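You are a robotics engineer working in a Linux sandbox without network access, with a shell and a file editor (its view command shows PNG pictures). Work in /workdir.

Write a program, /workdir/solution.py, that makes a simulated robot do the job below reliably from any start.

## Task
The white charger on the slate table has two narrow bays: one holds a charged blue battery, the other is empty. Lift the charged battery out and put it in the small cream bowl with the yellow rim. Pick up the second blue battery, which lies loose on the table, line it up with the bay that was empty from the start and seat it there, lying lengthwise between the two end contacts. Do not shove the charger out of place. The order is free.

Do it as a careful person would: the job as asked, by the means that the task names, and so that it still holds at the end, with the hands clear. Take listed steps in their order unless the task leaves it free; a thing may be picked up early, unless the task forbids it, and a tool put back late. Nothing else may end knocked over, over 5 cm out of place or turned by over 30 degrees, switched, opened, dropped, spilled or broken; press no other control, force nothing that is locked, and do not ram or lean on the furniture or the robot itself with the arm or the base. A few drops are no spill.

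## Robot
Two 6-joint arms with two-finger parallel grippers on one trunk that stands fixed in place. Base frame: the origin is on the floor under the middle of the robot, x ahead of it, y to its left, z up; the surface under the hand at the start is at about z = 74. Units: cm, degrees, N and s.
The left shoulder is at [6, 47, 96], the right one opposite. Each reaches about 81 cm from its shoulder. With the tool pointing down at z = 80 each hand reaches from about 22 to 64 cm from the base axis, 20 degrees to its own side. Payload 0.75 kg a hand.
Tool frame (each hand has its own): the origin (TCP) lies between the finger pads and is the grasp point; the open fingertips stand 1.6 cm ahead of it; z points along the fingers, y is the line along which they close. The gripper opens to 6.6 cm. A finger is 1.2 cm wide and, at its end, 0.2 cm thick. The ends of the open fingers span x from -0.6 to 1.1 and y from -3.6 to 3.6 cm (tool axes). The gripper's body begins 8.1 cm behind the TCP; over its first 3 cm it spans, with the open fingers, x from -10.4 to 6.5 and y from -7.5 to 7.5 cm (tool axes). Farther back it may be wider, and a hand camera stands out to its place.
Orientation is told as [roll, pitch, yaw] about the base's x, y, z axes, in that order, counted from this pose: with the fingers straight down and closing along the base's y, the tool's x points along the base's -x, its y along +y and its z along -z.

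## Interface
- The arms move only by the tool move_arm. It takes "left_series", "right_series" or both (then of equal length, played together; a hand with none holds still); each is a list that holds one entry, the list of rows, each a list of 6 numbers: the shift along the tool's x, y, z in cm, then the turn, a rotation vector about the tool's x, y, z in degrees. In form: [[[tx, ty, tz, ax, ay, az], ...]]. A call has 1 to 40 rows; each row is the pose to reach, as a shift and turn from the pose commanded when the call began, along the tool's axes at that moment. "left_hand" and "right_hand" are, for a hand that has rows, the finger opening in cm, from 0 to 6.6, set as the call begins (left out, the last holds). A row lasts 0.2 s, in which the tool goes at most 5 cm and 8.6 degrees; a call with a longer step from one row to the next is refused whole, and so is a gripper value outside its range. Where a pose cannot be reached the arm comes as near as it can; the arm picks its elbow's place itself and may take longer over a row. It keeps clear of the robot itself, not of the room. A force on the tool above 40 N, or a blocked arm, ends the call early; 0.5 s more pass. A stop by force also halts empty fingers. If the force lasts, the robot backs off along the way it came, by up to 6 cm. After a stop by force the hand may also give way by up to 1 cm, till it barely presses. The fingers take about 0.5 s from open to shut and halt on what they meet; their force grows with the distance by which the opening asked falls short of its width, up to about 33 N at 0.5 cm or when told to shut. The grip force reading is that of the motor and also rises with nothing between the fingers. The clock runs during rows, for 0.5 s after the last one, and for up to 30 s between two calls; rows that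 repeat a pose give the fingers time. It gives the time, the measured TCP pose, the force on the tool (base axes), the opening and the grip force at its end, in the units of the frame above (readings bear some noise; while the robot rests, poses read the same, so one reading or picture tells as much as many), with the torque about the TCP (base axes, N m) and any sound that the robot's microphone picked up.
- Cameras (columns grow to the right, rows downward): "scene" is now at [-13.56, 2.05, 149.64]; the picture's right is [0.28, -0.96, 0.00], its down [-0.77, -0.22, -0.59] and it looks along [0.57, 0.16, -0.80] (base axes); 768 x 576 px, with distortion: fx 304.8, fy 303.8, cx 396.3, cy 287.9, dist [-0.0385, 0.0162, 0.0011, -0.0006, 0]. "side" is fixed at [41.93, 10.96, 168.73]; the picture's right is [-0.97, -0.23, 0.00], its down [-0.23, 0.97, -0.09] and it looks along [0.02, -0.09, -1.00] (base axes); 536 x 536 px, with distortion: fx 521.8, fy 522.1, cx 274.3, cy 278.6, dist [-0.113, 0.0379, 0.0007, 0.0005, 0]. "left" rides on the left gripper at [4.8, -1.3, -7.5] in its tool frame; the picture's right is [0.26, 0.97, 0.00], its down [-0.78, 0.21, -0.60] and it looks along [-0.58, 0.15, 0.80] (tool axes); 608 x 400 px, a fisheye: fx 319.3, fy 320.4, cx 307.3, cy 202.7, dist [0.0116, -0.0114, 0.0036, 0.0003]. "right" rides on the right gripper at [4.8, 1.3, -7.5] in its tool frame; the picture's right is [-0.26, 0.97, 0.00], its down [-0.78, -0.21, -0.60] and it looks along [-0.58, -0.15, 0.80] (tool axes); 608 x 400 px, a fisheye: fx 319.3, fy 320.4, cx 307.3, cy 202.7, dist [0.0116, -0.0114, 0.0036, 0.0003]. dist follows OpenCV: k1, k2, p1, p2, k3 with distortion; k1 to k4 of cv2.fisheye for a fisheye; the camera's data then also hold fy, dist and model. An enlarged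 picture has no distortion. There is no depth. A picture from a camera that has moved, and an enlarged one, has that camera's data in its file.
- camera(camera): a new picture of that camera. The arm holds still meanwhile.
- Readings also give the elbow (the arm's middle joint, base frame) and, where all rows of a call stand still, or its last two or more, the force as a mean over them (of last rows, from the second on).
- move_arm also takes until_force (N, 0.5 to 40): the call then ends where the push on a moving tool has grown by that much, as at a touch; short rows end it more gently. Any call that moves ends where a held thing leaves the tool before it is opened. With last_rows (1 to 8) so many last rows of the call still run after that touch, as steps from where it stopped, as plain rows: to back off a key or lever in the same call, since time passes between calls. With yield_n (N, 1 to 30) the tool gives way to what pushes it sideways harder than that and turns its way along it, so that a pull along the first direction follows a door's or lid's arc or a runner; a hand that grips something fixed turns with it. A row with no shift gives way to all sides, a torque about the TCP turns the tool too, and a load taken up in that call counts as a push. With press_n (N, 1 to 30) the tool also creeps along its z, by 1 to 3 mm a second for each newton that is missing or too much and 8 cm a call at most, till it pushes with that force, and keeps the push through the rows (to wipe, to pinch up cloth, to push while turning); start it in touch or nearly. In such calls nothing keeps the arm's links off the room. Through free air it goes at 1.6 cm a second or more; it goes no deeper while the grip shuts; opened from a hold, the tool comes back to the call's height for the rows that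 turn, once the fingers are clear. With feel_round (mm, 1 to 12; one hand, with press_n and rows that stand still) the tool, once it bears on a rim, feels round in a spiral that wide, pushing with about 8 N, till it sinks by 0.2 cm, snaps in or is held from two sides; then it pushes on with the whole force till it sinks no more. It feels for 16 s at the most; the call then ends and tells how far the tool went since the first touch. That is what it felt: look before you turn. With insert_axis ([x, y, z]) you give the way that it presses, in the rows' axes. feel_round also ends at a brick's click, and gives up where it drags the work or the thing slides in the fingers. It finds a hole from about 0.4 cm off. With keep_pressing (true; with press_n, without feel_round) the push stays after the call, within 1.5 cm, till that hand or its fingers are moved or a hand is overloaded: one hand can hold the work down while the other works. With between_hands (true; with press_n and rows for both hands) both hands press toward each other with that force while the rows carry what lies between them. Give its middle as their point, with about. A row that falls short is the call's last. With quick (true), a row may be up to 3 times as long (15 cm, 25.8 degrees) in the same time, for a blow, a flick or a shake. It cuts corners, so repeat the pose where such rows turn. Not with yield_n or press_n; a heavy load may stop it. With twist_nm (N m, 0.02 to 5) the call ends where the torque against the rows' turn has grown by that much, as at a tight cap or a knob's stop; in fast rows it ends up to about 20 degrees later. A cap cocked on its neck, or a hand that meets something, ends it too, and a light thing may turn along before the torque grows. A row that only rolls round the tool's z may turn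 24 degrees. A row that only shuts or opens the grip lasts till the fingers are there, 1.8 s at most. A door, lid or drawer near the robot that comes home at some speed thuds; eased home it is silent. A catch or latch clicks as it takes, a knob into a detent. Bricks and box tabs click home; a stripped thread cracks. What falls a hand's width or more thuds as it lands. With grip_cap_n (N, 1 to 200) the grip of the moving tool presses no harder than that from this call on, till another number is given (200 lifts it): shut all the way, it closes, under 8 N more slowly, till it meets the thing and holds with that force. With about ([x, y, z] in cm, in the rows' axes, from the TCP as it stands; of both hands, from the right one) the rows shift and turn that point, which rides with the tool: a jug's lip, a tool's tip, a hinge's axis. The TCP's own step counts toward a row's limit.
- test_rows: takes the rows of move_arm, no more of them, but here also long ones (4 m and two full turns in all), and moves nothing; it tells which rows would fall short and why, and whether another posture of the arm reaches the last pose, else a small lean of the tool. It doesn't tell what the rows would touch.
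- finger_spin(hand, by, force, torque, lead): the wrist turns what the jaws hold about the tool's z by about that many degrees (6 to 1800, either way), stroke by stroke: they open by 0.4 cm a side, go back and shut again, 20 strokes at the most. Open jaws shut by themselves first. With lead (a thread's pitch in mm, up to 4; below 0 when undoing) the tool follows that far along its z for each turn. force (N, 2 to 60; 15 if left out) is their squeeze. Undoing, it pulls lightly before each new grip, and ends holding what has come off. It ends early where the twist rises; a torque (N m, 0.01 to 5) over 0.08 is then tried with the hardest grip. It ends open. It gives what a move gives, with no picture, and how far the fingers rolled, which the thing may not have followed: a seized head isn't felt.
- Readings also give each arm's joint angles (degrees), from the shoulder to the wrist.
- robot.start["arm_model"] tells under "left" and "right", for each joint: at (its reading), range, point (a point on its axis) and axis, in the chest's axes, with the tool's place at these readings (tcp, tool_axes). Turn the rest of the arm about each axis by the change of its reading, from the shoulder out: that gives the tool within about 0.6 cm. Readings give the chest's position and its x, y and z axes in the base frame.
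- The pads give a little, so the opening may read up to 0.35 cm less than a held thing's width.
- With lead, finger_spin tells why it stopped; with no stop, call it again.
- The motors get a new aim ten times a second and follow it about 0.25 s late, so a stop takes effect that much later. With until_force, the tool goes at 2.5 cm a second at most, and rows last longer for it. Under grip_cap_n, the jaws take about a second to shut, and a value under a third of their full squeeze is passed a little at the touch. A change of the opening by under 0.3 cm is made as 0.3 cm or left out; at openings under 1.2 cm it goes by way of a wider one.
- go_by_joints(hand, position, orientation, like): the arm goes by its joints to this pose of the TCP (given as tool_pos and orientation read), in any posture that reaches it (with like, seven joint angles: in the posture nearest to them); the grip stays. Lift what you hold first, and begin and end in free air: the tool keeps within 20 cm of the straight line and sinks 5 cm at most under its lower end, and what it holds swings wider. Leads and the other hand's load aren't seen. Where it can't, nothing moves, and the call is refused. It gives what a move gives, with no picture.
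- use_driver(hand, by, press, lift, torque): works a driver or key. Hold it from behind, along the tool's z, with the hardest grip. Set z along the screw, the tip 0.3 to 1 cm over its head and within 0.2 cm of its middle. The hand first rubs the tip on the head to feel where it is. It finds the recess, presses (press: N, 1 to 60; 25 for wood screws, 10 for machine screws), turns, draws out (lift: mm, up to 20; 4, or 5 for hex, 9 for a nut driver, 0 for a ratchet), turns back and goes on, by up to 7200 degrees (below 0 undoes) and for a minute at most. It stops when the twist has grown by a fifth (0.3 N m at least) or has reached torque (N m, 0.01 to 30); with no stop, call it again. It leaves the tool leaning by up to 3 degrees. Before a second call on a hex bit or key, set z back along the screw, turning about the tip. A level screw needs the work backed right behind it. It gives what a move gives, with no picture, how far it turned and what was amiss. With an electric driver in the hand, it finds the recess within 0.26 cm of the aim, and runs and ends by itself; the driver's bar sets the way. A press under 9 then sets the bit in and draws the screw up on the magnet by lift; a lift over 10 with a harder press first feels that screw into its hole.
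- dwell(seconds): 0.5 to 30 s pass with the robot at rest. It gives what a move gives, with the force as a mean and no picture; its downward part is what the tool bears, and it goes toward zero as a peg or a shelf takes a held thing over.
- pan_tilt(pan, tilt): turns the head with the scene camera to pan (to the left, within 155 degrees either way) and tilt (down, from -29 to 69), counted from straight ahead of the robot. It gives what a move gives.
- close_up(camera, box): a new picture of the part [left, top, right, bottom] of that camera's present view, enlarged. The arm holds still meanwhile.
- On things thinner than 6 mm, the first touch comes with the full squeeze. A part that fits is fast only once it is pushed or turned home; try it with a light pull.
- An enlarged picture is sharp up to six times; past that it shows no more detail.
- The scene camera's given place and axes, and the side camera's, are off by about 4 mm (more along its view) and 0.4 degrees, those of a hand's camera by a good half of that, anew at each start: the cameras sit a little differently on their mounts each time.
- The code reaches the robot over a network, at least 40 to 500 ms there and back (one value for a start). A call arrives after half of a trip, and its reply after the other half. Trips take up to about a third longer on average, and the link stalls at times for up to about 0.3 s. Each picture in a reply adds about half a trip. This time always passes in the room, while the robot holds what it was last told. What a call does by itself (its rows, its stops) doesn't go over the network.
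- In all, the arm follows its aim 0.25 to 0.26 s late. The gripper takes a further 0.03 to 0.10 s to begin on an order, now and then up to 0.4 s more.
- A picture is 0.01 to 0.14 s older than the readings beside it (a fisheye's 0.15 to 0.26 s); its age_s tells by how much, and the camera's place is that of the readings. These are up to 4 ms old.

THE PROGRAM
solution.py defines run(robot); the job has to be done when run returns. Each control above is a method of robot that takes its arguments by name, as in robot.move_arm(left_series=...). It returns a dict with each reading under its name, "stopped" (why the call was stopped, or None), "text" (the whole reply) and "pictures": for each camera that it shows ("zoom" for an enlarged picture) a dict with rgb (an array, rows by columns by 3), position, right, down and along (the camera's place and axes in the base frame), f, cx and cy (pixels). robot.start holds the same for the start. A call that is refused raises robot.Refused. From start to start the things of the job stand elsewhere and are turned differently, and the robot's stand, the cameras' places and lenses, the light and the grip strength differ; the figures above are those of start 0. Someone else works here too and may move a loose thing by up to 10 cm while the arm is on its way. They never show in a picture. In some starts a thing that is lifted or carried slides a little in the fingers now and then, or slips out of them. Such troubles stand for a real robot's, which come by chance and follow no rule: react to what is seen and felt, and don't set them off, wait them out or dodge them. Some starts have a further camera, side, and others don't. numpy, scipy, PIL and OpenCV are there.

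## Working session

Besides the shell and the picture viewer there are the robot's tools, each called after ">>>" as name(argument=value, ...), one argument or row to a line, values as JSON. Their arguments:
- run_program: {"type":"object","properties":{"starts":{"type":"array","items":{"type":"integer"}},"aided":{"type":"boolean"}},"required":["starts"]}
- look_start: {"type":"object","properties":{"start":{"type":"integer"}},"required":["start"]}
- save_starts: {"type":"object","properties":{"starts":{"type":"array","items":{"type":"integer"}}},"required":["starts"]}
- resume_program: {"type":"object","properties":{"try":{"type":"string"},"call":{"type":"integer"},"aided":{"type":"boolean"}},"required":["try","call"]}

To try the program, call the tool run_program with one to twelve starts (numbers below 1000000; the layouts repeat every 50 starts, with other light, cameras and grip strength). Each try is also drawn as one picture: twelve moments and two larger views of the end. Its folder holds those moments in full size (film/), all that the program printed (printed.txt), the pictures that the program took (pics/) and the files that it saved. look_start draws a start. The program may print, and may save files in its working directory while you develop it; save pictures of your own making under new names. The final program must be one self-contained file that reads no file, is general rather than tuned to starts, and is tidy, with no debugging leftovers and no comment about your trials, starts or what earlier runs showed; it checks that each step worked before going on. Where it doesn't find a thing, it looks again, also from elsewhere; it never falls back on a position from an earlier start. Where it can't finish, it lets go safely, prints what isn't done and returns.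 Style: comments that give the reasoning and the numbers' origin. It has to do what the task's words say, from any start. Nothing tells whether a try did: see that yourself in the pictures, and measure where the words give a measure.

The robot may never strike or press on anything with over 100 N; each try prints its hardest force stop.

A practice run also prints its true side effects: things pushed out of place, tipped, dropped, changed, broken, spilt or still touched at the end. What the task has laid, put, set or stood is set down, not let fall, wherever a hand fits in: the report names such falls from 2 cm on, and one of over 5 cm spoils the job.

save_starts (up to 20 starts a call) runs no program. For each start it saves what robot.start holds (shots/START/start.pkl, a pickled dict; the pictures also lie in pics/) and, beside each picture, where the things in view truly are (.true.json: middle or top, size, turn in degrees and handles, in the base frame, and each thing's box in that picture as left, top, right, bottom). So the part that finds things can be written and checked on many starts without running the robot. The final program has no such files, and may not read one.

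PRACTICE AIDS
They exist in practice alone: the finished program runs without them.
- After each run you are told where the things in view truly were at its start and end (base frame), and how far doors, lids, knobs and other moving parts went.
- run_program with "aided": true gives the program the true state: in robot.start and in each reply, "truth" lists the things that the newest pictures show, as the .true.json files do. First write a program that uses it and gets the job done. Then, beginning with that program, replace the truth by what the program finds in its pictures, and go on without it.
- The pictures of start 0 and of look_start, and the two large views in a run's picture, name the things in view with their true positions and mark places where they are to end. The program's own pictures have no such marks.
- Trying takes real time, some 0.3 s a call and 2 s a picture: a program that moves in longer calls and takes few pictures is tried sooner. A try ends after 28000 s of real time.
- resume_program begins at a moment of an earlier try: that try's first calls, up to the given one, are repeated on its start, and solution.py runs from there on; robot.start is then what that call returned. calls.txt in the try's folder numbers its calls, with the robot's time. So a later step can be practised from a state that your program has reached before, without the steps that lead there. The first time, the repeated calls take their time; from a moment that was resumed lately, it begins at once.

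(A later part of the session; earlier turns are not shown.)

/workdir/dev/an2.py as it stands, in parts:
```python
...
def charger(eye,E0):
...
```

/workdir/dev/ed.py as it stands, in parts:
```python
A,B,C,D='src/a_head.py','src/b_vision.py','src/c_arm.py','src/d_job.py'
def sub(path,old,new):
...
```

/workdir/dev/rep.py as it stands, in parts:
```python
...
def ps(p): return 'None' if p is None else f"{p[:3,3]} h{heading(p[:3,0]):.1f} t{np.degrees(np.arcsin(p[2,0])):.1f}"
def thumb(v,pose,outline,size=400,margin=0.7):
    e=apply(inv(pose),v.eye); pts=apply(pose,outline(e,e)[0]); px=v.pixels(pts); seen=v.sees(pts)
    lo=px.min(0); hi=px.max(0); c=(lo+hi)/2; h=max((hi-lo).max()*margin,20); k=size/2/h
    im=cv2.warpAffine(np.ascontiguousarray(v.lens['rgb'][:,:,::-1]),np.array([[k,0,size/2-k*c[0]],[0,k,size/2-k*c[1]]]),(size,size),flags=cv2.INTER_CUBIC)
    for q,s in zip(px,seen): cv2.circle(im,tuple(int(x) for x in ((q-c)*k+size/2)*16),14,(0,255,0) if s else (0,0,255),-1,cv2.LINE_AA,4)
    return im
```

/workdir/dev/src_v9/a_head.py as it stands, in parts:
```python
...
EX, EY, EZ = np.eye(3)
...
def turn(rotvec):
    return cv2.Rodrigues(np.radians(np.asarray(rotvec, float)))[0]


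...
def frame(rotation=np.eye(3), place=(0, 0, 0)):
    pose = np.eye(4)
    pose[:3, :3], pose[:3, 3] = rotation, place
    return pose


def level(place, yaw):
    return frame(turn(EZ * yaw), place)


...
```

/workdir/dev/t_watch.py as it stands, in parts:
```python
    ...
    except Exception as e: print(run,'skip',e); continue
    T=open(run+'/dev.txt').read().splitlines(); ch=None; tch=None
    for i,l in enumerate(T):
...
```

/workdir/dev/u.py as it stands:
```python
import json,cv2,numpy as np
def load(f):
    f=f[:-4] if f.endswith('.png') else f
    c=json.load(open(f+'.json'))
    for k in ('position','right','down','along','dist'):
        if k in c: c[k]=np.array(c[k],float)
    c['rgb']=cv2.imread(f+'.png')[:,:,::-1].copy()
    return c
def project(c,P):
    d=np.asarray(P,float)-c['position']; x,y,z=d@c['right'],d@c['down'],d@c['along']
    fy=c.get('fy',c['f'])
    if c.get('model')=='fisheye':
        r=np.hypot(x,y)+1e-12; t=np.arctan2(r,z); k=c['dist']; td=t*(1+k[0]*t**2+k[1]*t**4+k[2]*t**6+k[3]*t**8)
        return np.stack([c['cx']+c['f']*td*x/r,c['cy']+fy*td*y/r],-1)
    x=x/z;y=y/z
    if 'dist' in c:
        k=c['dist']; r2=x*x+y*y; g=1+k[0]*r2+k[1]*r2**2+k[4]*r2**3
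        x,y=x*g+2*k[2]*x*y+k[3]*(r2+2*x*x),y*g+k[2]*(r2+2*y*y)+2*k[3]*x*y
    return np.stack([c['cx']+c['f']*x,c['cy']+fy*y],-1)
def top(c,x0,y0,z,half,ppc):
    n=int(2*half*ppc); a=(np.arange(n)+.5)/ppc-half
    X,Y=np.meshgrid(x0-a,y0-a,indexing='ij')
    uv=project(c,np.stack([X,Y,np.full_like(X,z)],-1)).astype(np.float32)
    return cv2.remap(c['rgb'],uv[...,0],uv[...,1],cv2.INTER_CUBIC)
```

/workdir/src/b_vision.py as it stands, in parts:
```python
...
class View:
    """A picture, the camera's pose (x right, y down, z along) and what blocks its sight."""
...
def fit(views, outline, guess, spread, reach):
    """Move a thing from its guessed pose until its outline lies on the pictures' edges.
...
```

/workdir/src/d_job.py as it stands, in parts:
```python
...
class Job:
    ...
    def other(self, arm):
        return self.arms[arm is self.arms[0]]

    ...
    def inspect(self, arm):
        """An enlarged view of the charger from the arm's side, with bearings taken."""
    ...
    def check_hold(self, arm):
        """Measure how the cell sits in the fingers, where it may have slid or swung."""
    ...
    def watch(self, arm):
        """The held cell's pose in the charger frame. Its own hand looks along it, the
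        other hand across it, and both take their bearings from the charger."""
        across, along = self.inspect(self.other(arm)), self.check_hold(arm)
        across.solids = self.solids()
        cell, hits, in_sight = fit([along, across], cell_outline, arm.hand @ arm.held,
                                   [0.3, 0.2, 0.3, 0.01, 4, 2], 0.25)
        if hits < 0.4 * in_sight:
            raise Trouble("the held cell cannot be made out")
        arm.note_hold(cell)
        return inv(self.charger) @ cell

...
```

```bash
cd /workdir && ls runs/029_start231/pics | sed -n 1,200p | tr '\n' ' ' ; echo; sed -n 70,82p runs/029_start231/calls.txt | cut -c1-200; cat dev/rep.py | head -80; cat dev/trace.py | head -120
```

```text
000_left.json 000_left.png 000_right.json 000_right.png 000_scene.json 000_scene.png 000_side.json 000_side.png 002_scene.json 002_scene.png 003_left.json 003_left.png 004_right.json 004_right.png 010_zoom.json 010_zoom.png 013_zoom.json 013_zoom.png 016_zoom.json 016_zoom.png 034_left.json 034_left.png 035_right.json 035_right.png 037_scene.json 037_scene.png 038_left.json 038_left.png 039_right.json 039_right.png 042_zoom.json 042_zoom.png 045_zoom.json 045_zoom.png 048_zoom.json 048_zoom.png 054_right.json 054_right.png 055_zoom.json 055_zoom.png 057_right.json 057_right.png 060_right.json 060_right.png 063_right.json 063_right.png 067_right.json 067_right.png 068_zoom.json 068_zoom.png 072_right.json 072_right.png 077_right.json 077_right.png 082_left.json 082_left.png 083_zoom.json 083_zoom.png 086_left.json 086_left.png 088_left.json 088_left.png 090_left.json 090_left.png 094_left.json 094_left.png 096_left.json 096_left.png 099_left.json 099_left.png 103_left.json 103_left.png 108_right.json 108_right.png 109_zoom.json 109_zoom.png 112_right.json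 112_right.png 114_right.json 114_right.png 116_right.json 116_right.png 119_right.json 119_right.png 127_zoom.json 127_zoom.png 128_right.json 128_right.png 132_zoom.json 132_zoom.png 136_right.json 136_right.png 140_right.json 140_right.png 143_zoom.json 143_zoom.png 145_zoom.json 145_zoom.png 147_zoom.json 147_zoom.png 153_right.json 153_right.png 154_zoom.json 154_zoom.png 156_right.json 156_right.png 159_right.json 159_right.png 161_right.json 161_right.png 164_right.json 164_right.png 169_zoom.json 169_zoom.png 170_right.json 170_right.png 172_zoom.json 172_zoom.png 173_right.json 173_right.png 175_zoom.json 175_zoom.png 176_right.json 176_right.png 182_zoom.json 182_zoom.png 184_zoom.json 184_zoom.png 186_zoom.json 186_zoom.png 
70 168.4 s camera
71 169.8 s move_arm
72 172.5 s move_arm
73 172.7 s camera
74 177.9 s move_arm
75 178.1 s camera
76 186.0 s move_arm
77 186.2 s camera
78 190.6 s move_arm
79 191.7 s move_arm
80 195.2 s move_arm
81 195.3 s camera
82 203.9 s move_arm
import sys,pickle,glob,re,time; sys.path.insert(0,'dev')
exec('\n'.join(open(f).read() for f in sorted(glob.glob('src/[a-z]_*.py'))))
import u
np.set_printoptions(precision=2,suppress=True,linewidth=200,floatmode='fixed',sign=' ')
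def views(run):
    d=pickle.load(open(run+'/dev.pkl','rb')); files=[f for f in sorted(glob.glob(run+'/pics/*.png')) if '/000_' not in f]
    out={}
    uniq={}
    for n,pose,solids in d['views']: uniq[n]=(n,pose,solids)
    assert len(uniq)==len(files),(len(uniq),len(files))
    for (n,pose,solids),f in zip([uniq[k] for k in sorted(uniq)],files):
        v=View(u.load(f),pose); v.solids=solids; v.file=f; out[n]=v
    return out
def ps(p): return 'None' if p is None else f"{p[:3,3]} h{heading(p[:3,0]):.1f} t{np.degrees(np.arcsin(p[2,0])):.1f}"
def thumb(v,pose,outline,size=400,margin=0.7):
    e=apply(inv(pose),v.eye); pts=apply(pose,outline(e,e)[0]); px=v.pixels(pts); seen=v.sees(pts)
    lo=px.min(0); hi=px.max(0); c=(lo+hi)/2; h=max((hi-lo).max()*margin,20); k=size/2/h
    im=cv2.warpAffine(np.ascontiguousarray(v.lens['rgb'][:,:,::-1]),np.array([[k,0,size/2-k*c[0]],[0,k,size/2-k*c[1]]]),(size,size),flags=cv2.INTER_CUBIC)
    for q,s in zip(px,seen): cv2.circle(im,tuple(int(x) for x in ((q-c)*k+size/2)*16),14,(0,255,0) if s else (0,0,255),-1,cv2.LINE_AA,4)
    return im
# ---- development wrapper: logs only ----
import pickle, time
_run = run
def run(robot):
    np.set_printoptions(precision=2,suppress=True,linewidth=200,floatmode='fixed',sign=' ')
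    f=open('dev.txt','w'); state={'n':0,'truth':None,'t':0}; moves=[]; views=[]; thumbs=[]
    def P(*a): print(f"{state['t']:6.1f}",*a,file=f,flush=True)
    def ps(p): return 'None' if p is None else f"{p[:3,3]} h{heading(p[:3,0]):.1f} t{np.degrees(np.arcsin(p[2,0])):.1f}"
    class R:
        start=robot.start; Refused=robot.Refused
        def __getattr__(s,k):
            def call(**kw):
                o=getattr(robot,k)(**kw); state['n']+=1; state['t']=o.get('time_s',state['t'])
                if o.get('stopped'): P('STOPPED',o['stopped'])
                for c,p in (o.get('pictures') or {}).items(): p['n']=state['n']
                if o.get('truth') and o.get('pictures'):
                    P('      truth',[(t['centre'],t['yaw'],t['tilt']) for t in o['truth'] if t['name'].startswith('rech')],[(t['name'][-4:],t['centre'][:2]) for t in o['truth'] if t['name'].endswith(('bowl','charger'))])
                return o
            return call
    g=globals(); _fit=fit
    def fit2(vs,outline,guess,spread,reach):
        pose,hits,n=_fit(vs,outline,guess,spread,reach); v=vs[-1]
        P(f"    fit#{v.lens.get('n')} {outline.__name__[:-8]}{'2'*(len(vs)>1)} {hits}/{n}",ps(pose),'moved',change_between(guess,pose))
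        e=apply(inv(pose),v.eye); pts=apply(pose,outline(e,e)[0]); px=v.pixels(pts); seen=v.sees(pts)
        lo=px.min(0); hi=px.max(0); c=(lo+hi)/2; h=max((hi-lo).max()*0.62,20); k=150/h
        im=cv2.warpAffine(np.ascontiguousarray(v.lens['rgb'][:,:,::-1]),np.array([[k,0,150-k*c[0]],[0,k,150-k*c[1]]]),(300,300),flags=cv2.INTER_CUBIC)
        for q,s in zip(px,seen): cv2.circle(im,tuple(int(x) for x in ((q-c)*k+150)*16),14,(0,255,0) if s else (0,0,255),-1,cv2.LINE_AA,4)
        cv2.putText(im,f"#{v.lens.get('n')} {hits}/{n}",(3,14),0,0.5,(0,255,255),1); thumbs.append(im)
        return pose,hits,n
    g['fit']=fit2
    _vi=View.__init__
    def vi(s,picture,pose=None,solids=()):
        _vi(s,picture,pose,solids)
        if 'n' in picture: views.append((picture['n'],s))
    View.__init__=vi
    _fb=find_bowl
    def fb(v,a):
        b=_fb(v,a); P(f"    bowl#{v.lens.get('n')}",ps(b)); return b
    g['find_bowl']=fb
    _fc=find_cells
    def fc(v,a,z):
        c=_fc(v,a,z); P(f"    cells#{v.lens.get('n')}",[ps(x)+f" L{cell_likeness(v,[x])[0]:.2f}" for x in c]); return c
    g['find_cells']=fc
    def wrapm(cls,name,show):
        old=getattr(cls,name)
        def new(s,*a,**k):
            t0=time.process_time()
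            if cls is Job and name in('survey','carry','seat','put_in_bowl','lay_down','pick','let_go'): P(name.upper(),*[x if isinstance(x,str) else x.name for x in a if isinstance(x,(str,Arm))],*([f"{a[2][:3,0]} pitch {np.degrees(np.arcsin(abs(a[2][2,0]))):.0f} roll {a[3]:.0f} at {ps(s.cells[a[0]])}"] if name=='pick' else []))
            try: r=old(s,*a,**k)
            except Exception as e:
                if name in('carry','survey'): P('TROUBLE',repr(e))
                raise
            if show: P(' ',name,show(s,r,*a,**k),f'({time.process_time()-t0:.1f}s)' if time.process_time()-t0>1 else '')
            return r
        setattr(cls,name,new)
    wrapm(Arm,'move',lambda s,r,goal,**k:f"{s.name} err {change_between(goal,s.hand)}")
    wrapm(Arm,'inch',lambda s,r,goal,j=SHOULDER+WRIST:f"{s.name} {'S'*j[1]+'W'*j[3]} err {change_between(s.above(goal,s.hand[2,3]-goal[2,3]) if j.sum()<4 else goal,s.hand)} dz {s.hand[2,3]-goal[2,3]:.2f} F {s.reading('ft_force')}")
    wrapm(Job,'travel',lambda s,r,arm,goal,*a:f"{arm.name} to {goal[:3,3]} err {change_between(goal,arm.hand)} q {arm.joints.round().astype(int)}")
    wrapm(Arm,'correct',lambda s,r,a,b:f"{s.name} by {change_between(a,b)} off {s.offsets} shift {s.shift}")
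    wrapm(Arm,'set_fingers',lambda s,r,o:f"{s.name} {o} -> {s.reading('opening')} F {s.reading('finger_force')}")
    wrapm(Job,'check_hold',lambda s,r,arm:f"held {arm.held[:3,3]} axis {arm.held[:3,0]} open {arm.reading('opening')}")
    wrapm(Job,'watch',lambda s,r,arm:f"in bay frame {ps(inv(level(s.bay[:3,3],0))@r)} held {arm.held[:3,3]} {arm.held[:3,0]}")
    wrapm(Job,'plan',lambda s,r,cell,goals,*a:'None' if r[1] is None else f"cost {r[0]:.1f} {r[1][0].name} grip axis {r[1][1][:3,0]} pitch {np.degrees(np.arcsin(abs(r[1][1][2,0]))):.0f} roll {r[1][2]:.0f}")
    wrapm(Job,'survey',lambda s,r:f"charger {ps(s.charger)} bowl {ps(s.bowl)} "+' '.join(f'{k} {ps(v)}' for k,v in s.cells.items())+f' missing {s.missing}')
    for n in('carry','seat','put_in_bowl','lay_down','pick','let_go'): wrapm(Job,n,None)
    _drive=Arm.drive
    def drive(s,goals):
        q0,a0,t0=s.joints,s.aim,state['t']; _drive(s,goals); moves.append((s.name,q0,a0,np.array(goals),s.aim,s.joints,t0,state['t']))
    Arm.drive=drive
    try: _run(R())
    finally:
        pickle.dump(dict(moves=moves,views=[(n,v.pose,v.solids) for n,v in views]),open('dev.pkl','wb'))
        while len(thumbs)%6: thumbs.append(np.zeros((300,300,3),np.uint8))
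        for k in range(0,len(thumbs),24):
            t=thumbs[k:k+24]; cv2.imwrite(f'fits{k//24}.png',np.vstack([np.hstack(t[i:i+6]) for i in range(0,len(t),6)]))
```

```bash
cd /workdir && cat > /tmp/t231.py <<'E'
exec(open('dev/rep.py').read())
d=pickle.load(open('runs/029_start231/dev.pkl','rb'))
files=[f for f in sorted(glob.glob('runs/029_start231/pics/*.png')) if '/000_' not in f]
uniq={}
for n,pose,solids in d['views']: uniq[n]=(n,pose,solids)
ks=sorted(uniq); files=files[-len(ks):]
V={}
for k,f in zip(ks,files):
    v=View(u.load(f),uniq[k][1]); v.solids=uniq[k][2]; v.file=f; V[k]=v
print({k:V[k].file[-14:] for k in (70,76,77,108,112,113)})
def P(p,h,t): return level(p,h)@frame(turn(EY*-t))
wrong=P([46.81,-2.38,78.88],0.5,2.5); right=P([46.29,-2.31,79.37],0.06,0)
ims=[thumb(V[77],wrong,cell_outline,500),thumb(V[77],right,cell_outline,500),thumb(V[76],wrong,cell_outline,500,1.0),thumb(V[76],right,cell_outline,500,1.0)]
cv2.imwrite('/tmp/a.png',np.vstack([np.hstack(ims[:2]),np.hstack(ims[2:])]))
for s in (wrong,right):
    for reach in (0.25,0.4,0.6):
        r=fit([V[77],V[76]],cell_outline,s,[0.3,0.2,0.3,0.01,4,2],reach); print(reach,ps(r[0]),r[1:])
E
python3 /tmp/t231.py
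```

```text
{70: '/119_right.png', 76: 's/127_zoom.png', 77: '/128_right.png', 108: '/164_right.png', 112: 's/169_zoom.png', 113: '/170_right.png'}
0.25 [46.86 -2.39 78.85] h0.5 t2.7 (57, 155)
0.4 [46.23 -2.31 79.31] h-1.2 t0.9 (61, 151)
0.6 [46.23 -2.31 79.31] h-1.2 t0.9 (62, 151)
0.25 [46.23 -2.31 79.32] h-1.2 t0.8 (63, 151)
0.4 [46.23 -2.31 79.32] h-1.2 t0.8 (63, 151)
0.6 [46.23 -2.31 79.32] h-1.2 t0.8 (63, 151)
```

View /tmp/a.png

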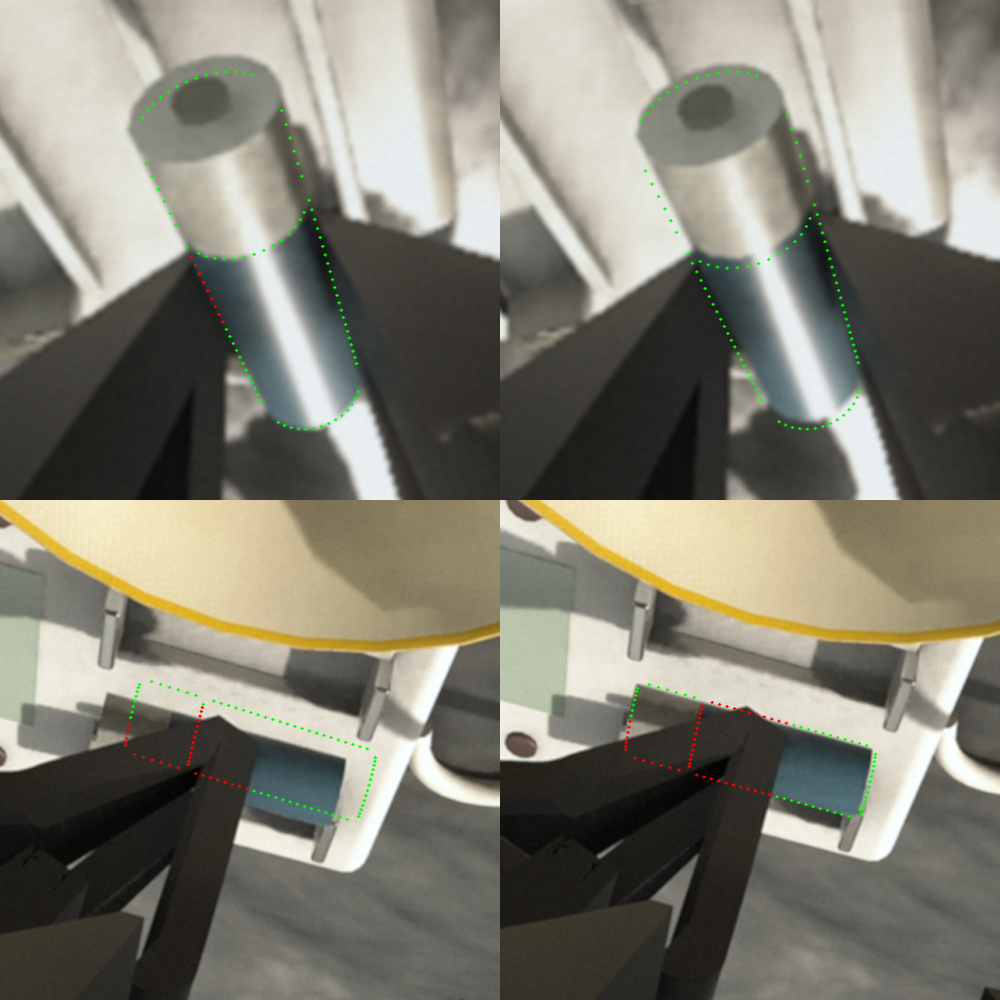

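```bash
cd /workdir && cat > /tmp/tw.py <<'E'
exec(open('dev/rep.py').read())
import os
from multiprocessing import Pool
def P(p,h,t): return level(p,h)@frame(turn(EY*-t))
rx=re.compile(r'fit#(\d+) (cell2?) (\d+)/(\d+) \[(.*?)\] h(\S+) t(\S+) moved \[(.*?)\]')
def parse(l):
    m=rx.search(l)
    if not m: return None
    pose=P(np.array(m[5].split(),float),float(m[6]),float(m[7])); mv=np.array(m[8].split(),float)
    guess=frame(turn(-mv[3:])@pose[:3,:3],pose[:3,3]-mv[:3])
    return int(m[1]),m[2],int(m[3]),int(m[4]),pose,guess
def one(run):
    try:
        d=pickle.load(open(run+'/dev.pkl','rb'))
        files=[f for f in sorted(glob.glob(run+'/pics/*.png')) if '/000_' not in f]
        uniq={}
        for n,pose,solids in d['views']: uniq[n]=(n,pose,solids)
        ks=sorted(uniq); files=files[-len(ks):]; F=dict(zip(ks,files))
        L=[l for l in open(run+'/dev.txt') if 'truth' not in l]; out=[]
        for i,l in enumerate(L):
            if 'check_hold' in l and i+1<len(L) and ' cell2 ' in L[i+1]:
                two=parse(L[i+1]); own=parse(L[i-2])
                if own is None: continue
                vs=[]
                for n in (own[0],two[0]):
                    v=View(u.load(F[n]),uniq[n][1]); v.solids=uniq[n][2]; vs.append(v)
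                res=[fit(vs,cell_outline,s,[0.3,0.2,0.3,0.01,4,2],r) for s,r in ((two[5],.25),(own[5],.25),(two[5],.4))]
                side=[fit(vs[1:],cell_outline,r[0],[1e-3]*6,0.01)[1:] for r in res]
                out.append((run,two[0],np.linalg.norm(two[5][:3,3]-own[5][:3,3]),[(r[1],r[2]) for r in res],side,[np.linalg.norm(r[0][:3,3]-res[0][0][:3,3]) for r in res]))
        return out
    except Exception as e: return [(run,repr(e))]
runs=[os.path.dirname(p) for p in sorted(glob.glob('runs/02[0-9]_*/dev.pkl'))]
print(len(runs))
with Pool(os.cpu_count()) as p: R=sum(p.map(one,runs),[])
pickle.dump(R,open('/tmp/tw.pkl','wb'))
G=[r for r in R if len(r)>2]; print(len(G),[r for r in R if len(r)==2][:5])
for r in G:
    if r[2]>0.3 or max(r[5])>0.08 or r[3][0][0]<0.47*r[3][0][1] or r[4][0][0]<0.3*r[4][0][1]: print(r[0][5:],r[1],f'own moved {r[2]:.2f}',r[3],'side',r[4],np.array(r[5]))
E
nproc; time python3 /tmp/tw.py
```

```text
2
63
201 []
021_start101 135 own moved 0.37 [(108, 155), (108, 155), (108, 155)] side [(52, 64), (52, 64), (52, 64)] [ 0.00  0.00  0.00]
021_start104 105 own moved 0.31 [(96, 161), (83, 154), (85, 154)] side [(30, 74), (42, 73), (42, 73)] [ 0.00  0.35  0.35]
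021_start104 109 own moved 0.03 [(88, 159), (88, 159), (81, 152)] side [(25, 74), (25, 74), (39, 72)] [ 0.00  0.00  0.30]
021_start109 84 own moved 0.17 [(71, 121), (69, 140), (70, 121)] side [(29, 53), (26, 52), (28, 52)] [ 0.00  0.12  0.00]
021_start110 100 own moved 0.16 [(91, 140), (94, 146), (93, 140)] side [(37, 57), (31, 58), (37, 57)] [ 0.00  0.08  0.01]
022_start115 83 own moved 0.14 [(82, 127), (86, 138), (82, 127)] side [(20, 44), (26, 46), (20, 44)] [ 0.00  0.13  0.00]
022_start117 93 own moved 0.02 [(89, 139), (90, 154), (89, 139)] side [(38, 58), (41, 57), (38, 58)] [ 0.00  0.12  0.00]
022_start117 103 own moved 0.21 [(64, 143), (64, 143), (64, 143)] side [(22, 57), (22, 57), (22, 57)] [ 0.00  0.00  0.00]
022_start122 90 own moved 0.35 [(108, 149), (116, 166), (111, 149)] side [(52, 69), (61, 68), (53, 69)] [ 0.00  0.11  0.00]
022_start123 105 own moved 0.20 [(77, 129), (78, 114), (79, 129)] side [(22, 42), (21, 42), (22, 43)] [ 0.00  0.18  0.01]
024_start138 82 own moved 0.18 [(98, 149), (102, 146), (99, 149)] side [(17, 51), (34, 48), (17, 51)] [ 0.00  0.17  0.00]
024_start138 96 own moved 0.33 [(85, 132), (88, 132), (85, 132)] side [(24, 47), (25, 47), (24, 47)] [ 0.00  0.01  0.00]
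024_start139 172 own moved 0.30 [(107, 164), (105, 164), (107, 164)] side [(54, 69), (54, 69), (54, 69)] [ 0.00  0.00  0.00]
027_start10083 92 own moved 0.44 [(107, 164), (104, 164), (105, 164)] side [(36, 66), (35, 66), (35, 66)] [ 0.00  0.00  0.00]
027_start104 102 own moved 0.36 [(131, 164), (118, 172), (115, 172)] side [(63, 75), (46, 74), (46, 74)] [ 0.00  0.04  0.02]
027_start112 81 own moved 0.41 [(104, 160), (107, 159), (103, 160)] side [(31, 62), (37, 62), (29, 62)] [ 0.00  0.01  0.00]
027_start6049 109 own moved 0.33 [(83, 141), (82, 141), (84, 141)] side [(33, 57), (33, 57), (33, 57)] [ 0.00  0.00  0.00]
029_start205 81 own moved 0.44 [(141, 172), (141, 172), (141, 172)] side [(56, 74), (56, 74), (56, 74)] [ 0.00  0.00  0.00]
029_start220 81 own moved 0.56 [(121, 171), (118, 171), (121, 170)] side [(60, 77), (60, 77), (60, 77)] [ 0.00  0.00  0.00]
029_start220 87 own moved 0.29 [(92, 152), (91, 150), (86, 158)] side [(38, 75), (47, 75), (38, 75)] [ 0.00  0.08  0.02]
029_start231 76 own moved 0.73 [(57, 155), (63, 151), (61, 151)] side [(0, 66), (30, 53), (29, 53)] [ 0.00  0.79  0.78]
029_start248 80 own moved 0.48 [(117, 158), (118, 160), (117, 158)] side [(53, 67), (52, 67), (53, 67)] [ 0.00  0.00  0.00]
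real	0m39.919s
user	1m14.409s
sys	0m0.308s
```

```bash
cd /workdir && python3 - <<'E'
p='src/d_job.py'; s=open(p).read()
old='''        """The held cell's pose in the charger frame. Its own hand looks along it, the
        other hand across it, and both take their bearings from the charger."""
        across, along = self.inspect(self.other(arm)), self.check_hold(arm)
        across.solids = self.solids()
        cell, hits, in_sight = fit([along, across], cell_outline, arm.hand @ arm.held,
                                   [0.3, 0.2, 0.3, 0.01, 4, 2], 0.25)
'''
new='''        """The held cell's pose in the charger frame. Its own hand looks along it, the
        other hand across it, and both take their bearings from the charger. As one camera
        alone may misjudge the distance, the fit also starts from the hold known before."""
        before = arm.held
        across, along = self.inspect(self.other(arm)), self.check_hold(arm)
        across.solids = self.solids()
        fits = [fit([along, across], cell_outline, arm.hand @ held,
                    [0.3, 0.2, 0.3, 0.01, 4, 2], 0.25) for held in (arm.held, before)]
        cell, hits, in_sight = max(fits, key=lambda result: result[1])
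'''
assert s.count(old)==1
open(p,'w').write(s.replace(old,new))
E
python3 dev/build.py && cp -r src dev/src_v10 && cp solution.py dev/final_v3.py && md5sum solution.py && wc -l solution.py && awk 'length>100' solution.py | wc -l && python3 -m pyflakes solution.py 2>&1 | head; grep -n "open(\|pickle\|truth\|dev\b\|import " solution.py; diff dev/final_v2.py solution.py
```

```text
1568 lines
acc7a0e3f035a9de0941ad10ab0da049  solution.py
1568 solution.py
0
python3.13: No module named pyflakes
12:import contextlib
13:import itertools
15:import cv2
16:import numpy as np
17:from scipy.ndimage import correlate1d, maximum_filter1d
18:from scipy.spatial import ConvexHull
19:from scipy.spatial.transform import Rotation
380a381,385
> def bowl_solid(bowl):
>     rim = arc(EZ * BOWL_H, EX, EY, BOWL_R, 180, None, 16)[0]
>     return solid(apply(bowl, np.vstack([rim, rim * [0.5, 0.5, 0]])))
> 
> 
1156,1157c1161,1164
<     def solids(self):
<         return self.arms[0].solids() + self.arms[1].solids() + bay_solids(self.charger)
---
>     def solids(self, bowl=True):
>         """What may block a camera's sight. The bowl does so only when seen from the side."""
>         return (self.arms[0].solids() + self.arms[1].solids() + bay_solids(self.charger)
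>                 + ([bowl_solid(self.bowl)] if bowl else []))
1168c1175
<             view.solids = arm.solids()
---
>             view.solids = arm.solids() + [bowl_solid(self.bowl)]
1192c1199
<         view.solids = self.solids()
---
>         view.solids = self.solids(bowl=False)
1314c1321,1323
<         other hand across it, and both take their bearings from the charger."""
---
>         other hand across it, and both take their bearings from the charger. As one camera
>         alone may misjudge the distance, the fit also starts from the hold known before."""
>         before = arm.held
1317,1318c1326,1328
<         cell, hits, in_sight = fit([along, across], cell_outline, arm.hand @ arm.held,
<                                    [0.3, 0.2, 0.3, 0.01, 4, 2], 0.25)
---
>         fits = [fit([along, across], cell_outline, arm.hand @ held,
>                     [0.3, 0.2, 0.3, 0.01, 4, 2], 0.25) for held in (arm.held, before)]
>         cell, hits, in_sight = max(fits, key=lambda result: result[1])
```

>>> run_program(
  starts=[40000,41001,42004,43005,44007,45008,46010,47011,48012,49014,50015,51017],
)

```text
start 40000: the program ran to its end; ended at 374 s after 140 calls; force stops 0; side effects: none; picture: runs/030_start40000/film.png
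truly, at the start (base frame, cm): rechargeable cell middle [51.3, -2.1, 76.7], turned -90.0 degrees; small mixing bowl middle [48.9, 20.9, 76.8], turned -68.0 degrees; rechargeable cell middle [54.9, -17.6, 74.7], turned -171.0 degrees; left charger bay top [51.2, 2.2, 76.0], turned -90.0 degrees; cell charger middle [49.7, 0.0, 75.6], turned -90.0 degrees; cell charger cord middle [62.6, 1.5, 77.2]
truly, at the end (base frame, cm): rechargeable cell middle [48.9, 21.1, 75.2], turned -50.0 degrees; small mixing bowl middle [48.9, 20.9, 76.8], turned -68.0 degrees; rechargeable cell middle [51.3, 2.1, 76.7], turned -90.0 degrees; left charger bay top [51.2, 2.2, 76.0], turned -90.0 degrees
Looking again: the cell is not where it was expected.
Done: the loose cell seated in the empty bay.
Done: the charged cell in the bowl.

start 41001: the program ran to its end; ended at 341 s after 135 calls; force stops 0; side effects: none; picture: runs/030_start41001/film.png
truly, at the start (base frame, cm): rechargeable cell middle [46.2, -7.1, 76.7], turned -90.0 degrees; small mixing bowl middle [35.8, 13.7, 76.8], turned 170.0 degrees; rechargeable cell middle [39.6, -27.8, 74.7], turned 141.0 degrees; left charger bay top [46.2, -2.8, 76.0], turned -90.0 degrees; cell charger middle [44.6, -5.0, 75.6], turned -90.0 degrees; cell charger cord middle [57.6, -3.4, 77.2]; cell charger plug middle [68.0, -5.0, 76.1], turned -90.0 degrees
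truly, at the end (base frame, cm): rechargeable cell middle [31.6, 7.9, 75.2], turned -69.0 degrees; small mixing bowl middle [31.5, 7.9, 76.8], turned 171.0 degrees; rechargeable cell middle [46.0, -3.0, 76.7], turned -90.0 degrees; left charger bay top [46.1, -2.9, 76.0], turned -90.0 degrees; cell charger middle [44.6, -5.1, 75.6], turned -90.0 degrees
Done: the loose cell seated in the empty bay.
Done: the charged cell in the bowl.

start 42004: the program ran to its end; ended at 274 s after 122 calls; force stops 0; side effects: none; picture: runs/030_start42004/film.png
truly, at the start (base frame, cm): rechargeable cell middle [51.3, -2.1, 76.7], turned -90.0 degrees; small mixing bowl middle [34.0, 24.3, 76.8], turned 107.0 degrees; rechargeable cell middle [42.3, -23.8, 74.7], turned -95.0 degrees; left charger bay top [51.2, 2.2, 76.0], turned -90.0 degrees; cell charger middle [49.7, 0.0, 75.6], turned -90.0 degrees; cell charger cord middle [62.6, 1.5, 77.2]
truly, at the end (base frame, cm): rechargeable cell middle [33.9, 24.4, 75.2], turned 131.0 degrees; small mixing bowl middle [34.0, 24.3, 76.8], turned 107.0 degrees; rechargeable cell middle [51.1, 2.2, 76.7], turned -90.0 degrees; left charger bay top [51.2, 2.4, 76.0], turned -90.0 degrees
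Done: the loose cell seated in the empty bay.
Done: the charged cell in the bowl.

start 43005: the program ran to its end; ended at 258 s after 115 calls; force stops 0; side effects: none; picture: runs/030_start43005/film.png
truly, at the start (base frame, cm): rechargeable cell middle [46.2, -7.1, 76.7], turned -90.0 degrees; small mixing bowl middle [48.7, 11.8, 76.8], turned -3.0 degrees; rechargeable cell middle [25.6, -19.7, 74.7], turned -150.0 degrees; left charger bay top [46.2, -2.8, 76.0], turned -90.0 degrees; cell charger middle [44.6, -5.0, 75.6], turned -90.0 degrees; cell charger cord middle [57.6, -3.4, 77.2]; cell charger plug middle [68.0, -5.0, 76.1], turned -90.0 degrees
truly, at the end (base frame, cm): rechargeable cell middle [48.4, 12.0, 75.2], turned -150.0 degrees; small mixing bowl middle [48.7, 11.8, 76.8], turned -3.0 degrees; rechargeable cell middle [46.0, -2.6, 76.7], turned -91.0 degrees; left charger bay top [46.2, -2.8, 76.0], turned -90.0 degrees; cell charger middle [44.7, -5.0, 75.6], turned -90.0 degrees
Done: the loose cell seated in the empty bay.
Done: the charged cell in the bowl.

start 44007: the program ran to its end; ended at 207 s after 96 calls; force stops 0; side effects: none; picture: runs/030_start44007/film.png
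truly, at the start (base frame, cm): rechargeable cell middle [46.2, -7.1, 76.7], turned -90.0 degrees; small mixing bowl middle [40.5, 19.8, 76.8], turned 65.0 degrees; rechargeable cell middle [36.5, -32.7, 74.7], turned 169.0 degrees; left charger bay top [46.2, -2.8, 76.0], turned -90.0 degrees; cell charger middle [44.6, -5.0, 75.6], turned -90.0 degrees; cell charger cord middle [57.6, -3.4, 77.2]; cell charger plug middle [68.0, -5.0, 76.1], turned -90.0 degrees
truly, at the end (base frame, cm): rechargeable cell middle [40.8, 19.6, 75.2], turned -90.0 degrees; small mixing bowl middle [40.5, 19.8, 76.8], turned 65.0 degrees; rechargeable cell middle [46.1, -2.9, 76.7], turned -91.0 degrees; left charger bay top [46.2, -2.9, 76.0], turned -90.0 degrees; cell charger middle [44.7, -5.1, 75.6], turned -90.0 degrees
Done: the loose cell seated in the empty bay.
Done: the charged cell in the bowl.

start 45008: the program ran to its end; ended at 262 s after 96 calls; force stops 0; side effects: none; picture: runs/030_start45008/film.png
truly, at the start (base frame, cm): rechargeable cell middle [51.2, -12.1, 76.7], turned -90.0 degrees; small mixing bowl middle [53.6, 11.5, 76.8], turned -108.0 degrees; rechargeable cell middle [54.8, -34.6, 74.7], turned 60.0 degrees; left charger bay top [51.2, -7.8, 76.0], turned -90.0 degrees; cell charger middle [49.6, -10.0, 75.6], turned -90.0 degrees; cell charger cord middle [62.6, -8.5, 77.2]; cell charger plug middle [73.0, -10.0, 76.1], turned -90.0 degrees
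truly, at the end (base frame, cm): rechargeable cell middle [53.2, 11.4, 75.2], turned -130.0 degrees; small mixing bowl middle [53.6, 11.5, 76.8], turned -108.0 degrees; rechargeable cell middle [51.3, -7.6, 76.7], turned -90.0 degrees; left charger bay top [51.2, -7.8, 76.0], turned -90.0 degrees; cell charger middle [49.6, -10.0, 75.6], turned -90.0 degrees
Done: the loose cell seated in the empty bay.
Done: the charged cell in the bowl.

start 46010: the program ran to its end; ended at 285 s after 112 calls; force stops 0; side effects: none; picture: runs/030_start46010/film.png
truly, at the start (base frame, cm): rechargeable cell middle [51.2, -7.1, 76.7], turned -90.0 degrees; small mixing bowl middle [38.9, 15.7, 76.8], turned -23.0 degrees; rechargeable cell middle [38.1, -32.6, 74.7], turned 46.0 degrees; left charger bay top [51.2, -2.8, 76.0], turned -90.0 degrees; cell charger middle [49.6, -5.0, 75.6], turned -90.0 degrees; cell charger cord middle [62.6, -3.5, 77.2]
truly, at the end (base frame, cm): rechargeable cell middle [38.9, 16.3, 75.2], turned -49.0 degrees; small mixing bowl middle [38.9, 15.7, 76.8], turned -23.0 degrees; rechargeable cell middle [51.1, -2.8, 76.7], turned -93.0 degrees; left charger bay top [51.2, -2.8, 76.0], turned -90.0 degrees
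Looking again: the cell is not where it was expected.
Done: the loose cell seated in the empty bay.
Done: the charged cell in the bowl.

start 47011: the program ran to its end; ended at 219 s after 99 calls; force stops 0; side effects: none; picture: runs/030_start47011/film.png
truly, at the start (base frame, cm): rechargeable cell middle [46.2, -7.1, 76.7], turned -90.0 degrees; small mixing bowl middle [44.6, 17.3, 76.8], turned 4.0 degrees; rechargeable cell middle [48.0, -16.9, 74.7], turned -79.0 degrees; left charger bay top [46.2, -2.8, 76.0], turned -90.0 degrees; cell charger middle [44.6, -5.0, 75.6], turned -90.0 degrees; cell charger cord middle [57.6, -3.4, 77.2]; cell charger plug middle [68.0, -5.0, 76.1], turned -90.0 degrees
truly, at the end (base frame, cm): rechargeable cell middle [44.3, 17.1, 75.2], turned -90.0 degrees; small mixing bowl middle [44.6, 17.3, 76.8], turned 4.0 degrees; rechargeable cell middle [46.3, -2.8, 76.7], turned -91.0 degrees; left charger bay top [46.2, -2.7, 76.0], turned -90.0 degrees; cell charger middle [44.7, -4.9, 75.6], turned -90.0 degrees
Done: the loose cell seated in the empty bay.
Done: the charged cell in the bowl.

start 48012: the program ran to its end; ended at 216 s after 96 calls; force stops 0; side effects: none; picture: runs/030_start48012/film.png
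truly, at the start (base frame, cm): rechargeable cell middle [46.2, -12.1, 76.7], turned -90.0 degrees; small mixing bowl middle [48.6, 10.9, 76.8], turned 96.0 degrees; rechargeable cell middle [53.4, -31.5, 74.7], turned 176.0 degrees; left charger bay top [46.2, -7.8, 76.0], turned -90.0 degrees; cell charger middle [44.6, -10.0, 75.6], turned -90.0 degrees; cell charger cord middle [57.6, -8.4, 77.2]; cell charger plug middle [68.0, -10.0, 76.1], turned -90.0 degrees
truly, at the end (base frame, cm): rechargeable cell middle [48.5, 10.9, 75.2], turned 51.0 degrees; small mixing bowl middle [48.6, 10.9, 76.8], turned 96.0 degrees; rechargeable cell middle [46.0, -7.9, 76.7], turned -89.0 degrees; left charger bay top [46.2, -7.8, 76.0], turned -90.0 degrees; cell charger middle [44.6, -10.0, 75.6], turned -90.0 degrees
Done: the loose cell seated in the empty bay.
Done: the charged cell in the bowl.

start 49014: the program ran to its end; ended at 325 s after 128 calls; force stops 0; side effects: none; picture: runs/030_start49014/film.png
truly, at the start (base frame, cm): rechargeable cell middle [51.3, -2.1, 76.7], turned -90.0 degrees; small mixing bowl middle [36.6, 18.9, 76.8], turned 172.0 degrees; rechargeable cell middle [56.8, -15.9, 74.7], turned 57.0 degrees; left charger bay top [51.2, 2.2, 76.0], turned -90.0 degrees; cell charger middle [49.7, 0.0, 75.6], turned -90.0 degrees; cell charger cord middle [62.6, 1.6, 77.2]; cell charger plug middle [73.0, 0.0, 76.1], turned -90.0 degrees
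truly, at the end (base frame, cm): rechargeable cell middle [36.3, 18.6, 75.2], turned -70.0 degrees; small mixing bowl middle [36.6, 18.9, 76.8], turned 172.0 degrees; rechargeable cell middle [51.0, 2.1, 76.7], turned -90.0 degrees; left charger bay top [51.1, 2.3, 76.0], turned -90.0 degrees
Done: the loose cell seated in the empty bay.
Done: the charged cell in the bowl.

start 50015: the program ran to its end; ended at 216 s after 103 calls; force stops 0; side effects: none; picture: runs/030_start50015/film.png
truly, at the start (base frame, cm): rechargeable cell middle [46.3, -7.1, 76.7], turned -90.0 degrees; small mixing bowl middle [37.0, 17.4, 76.8], turned -87.0 degrees; rechargeable cell middle [36.3, -29.4, 74.7], turned -151.0 degrees; left charger bay top [46.2, -2.8, 76.0], turned -90.0 degrees; cell charger middle [44.7, -5.0, 75.6], turned -90.0 degrees; cell charger cord middle [57.6, -3.4, 77.2]
truly, at the end (base frame, cm): rechargeable cell middle [36.7, 17.5, 75.2], turned -50.0 degrees; small mixing bowl middle [37.0, 17.4, 76.8], turned -86.0 degrees; rechargeable cell middle [46.0, -3.0, 76.7], turned -91.0 degrees; left charger bay top [46.2, -2.8, 76.0], turned -90.0 degrees; cell charger middle [44.6, -5.0, 75.6], turned -90.0 degrees
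Done: the loose cell seated in the empty bay.
Done: the charged cell in the bowl.

start 51017: the program ran to its end; ended at 289 s after 118 calls; force stops 0; side effects: none; picture: runs/030_start51017/film.png
truly, at the start (base frame, cm): rechargeable cell middle [51.2, -7.1, 76.7], turned -90.0 degrees; small mixing bowl middle [38.6, 22.3, 76.8], turned 24.0 degrees; rechargeable cell middle [35.2, -17.8, 74.7], turned -54.0 degrees; left charger bay top [51.2, -2.8, 76.0], turned -90.0 degrees; cell charger middle [49.6, -5.0, 75.6], turned -90.0 degrees; cell charger cord middle [62.6, -3.5, 77.2]; cell charger plug middle [73.0, -5.0, 76.1], turned -90.0 degrees
truly, at the end (base frame, cm): rechargeable cell middle [38.7, 22.4, 75.2], turned 130.0 degrees; small mixing bowl middle [38.6, 22.3, 76.8], turned 24.0 degrees; rechargeable cell middle [51.2, -2.7, 76.7], turned -90.0 degrees; left charger bay top [51.2, -2.6, 76.0], turned -90.0 degrees
Looking again: the cell is not where it was expected.
Done: the loose cell seated in the empty bay.
Done: the charged cell in the bowl.
```

```bash
cd /workdir && md5sum solution.py dev/final_v3.py && cat /tmp/end.py /tmp/seq.py; python3 /tmp/end.py runs/030; grep -il "blocked\|stopped\|thud" runs/030_*/calls.txt runs/030_*/printed.txt; ls runs/030_start40000
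```

```text
acc7a0e3f035a9de0941ad10ab0da049  solution.py
acc7a0e3f035a9de0941ad10ab0da049  dev/final_v3.py
import glob,cv2,numpy as np,sys
rows=[]
for run in sorted(glob.glob(sys.argv[1]+'_*')):
    z=sorted(glob.glob(run+'/pics/*_zoom.png'))[-3:]
    ims=[]
    for f in (z[0],z[1]):
        im=cv2.imread(f); k=300/im.shape[0]; im=cv2.resize(im,None,fx=k,fy=k,interpolation=cv2.INTER_AREA)
        w=420 if f==z[0] else 300
        c=np.zeros((300,w,3),np.uint8); o=max(0,(im.shape[1]-w)//2); part=im[:300,o:o+w]; c[:part.shape[0],:part.shape[1]]=part; ims.append(c)
    r=np.hstack(ims); cv2.putText(r,run.split('start')[1],(5,22),0,.8,(0,255,255),2); rows.append(r)
if len(rows)%2: rows.append(rows[0]*0)
cv2.imwrite('/tmp/end.png',np.vstack([np.hstack(rows[i:i+2]) for i in range(0,len(rows),2)]))
import glob,cv2,json,numpy as np,sys
rows=[]
for run in sys.argv[1:]:
    ims=[]
    for f in sorted(glob.glob(run+'/pics/*_zoom.png')):
        j=json.load(open(f[:-4]+'.json'))
        if j['position'][2]>130:
            im=cv2.resize(cv2.imread(f),(330,200),interpolation=cv2.INTER_AREA); cv2.putText(im,run.split('start')[1]+' #'+f.split('/')[-1][:3],(3,16),0,.55,(0,255,255),2); ims.append(im)
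    ims=(ims+[ims[0]*0]*10)[:10]; rows+=[np.hstack(ims[:5]),np.hstack(ims[5:])]
cv2.imwrite('/tmp/seq.png',np.vstack(rows))
calls.txt
film
film.png
pics
printed.txt
solution.py
```

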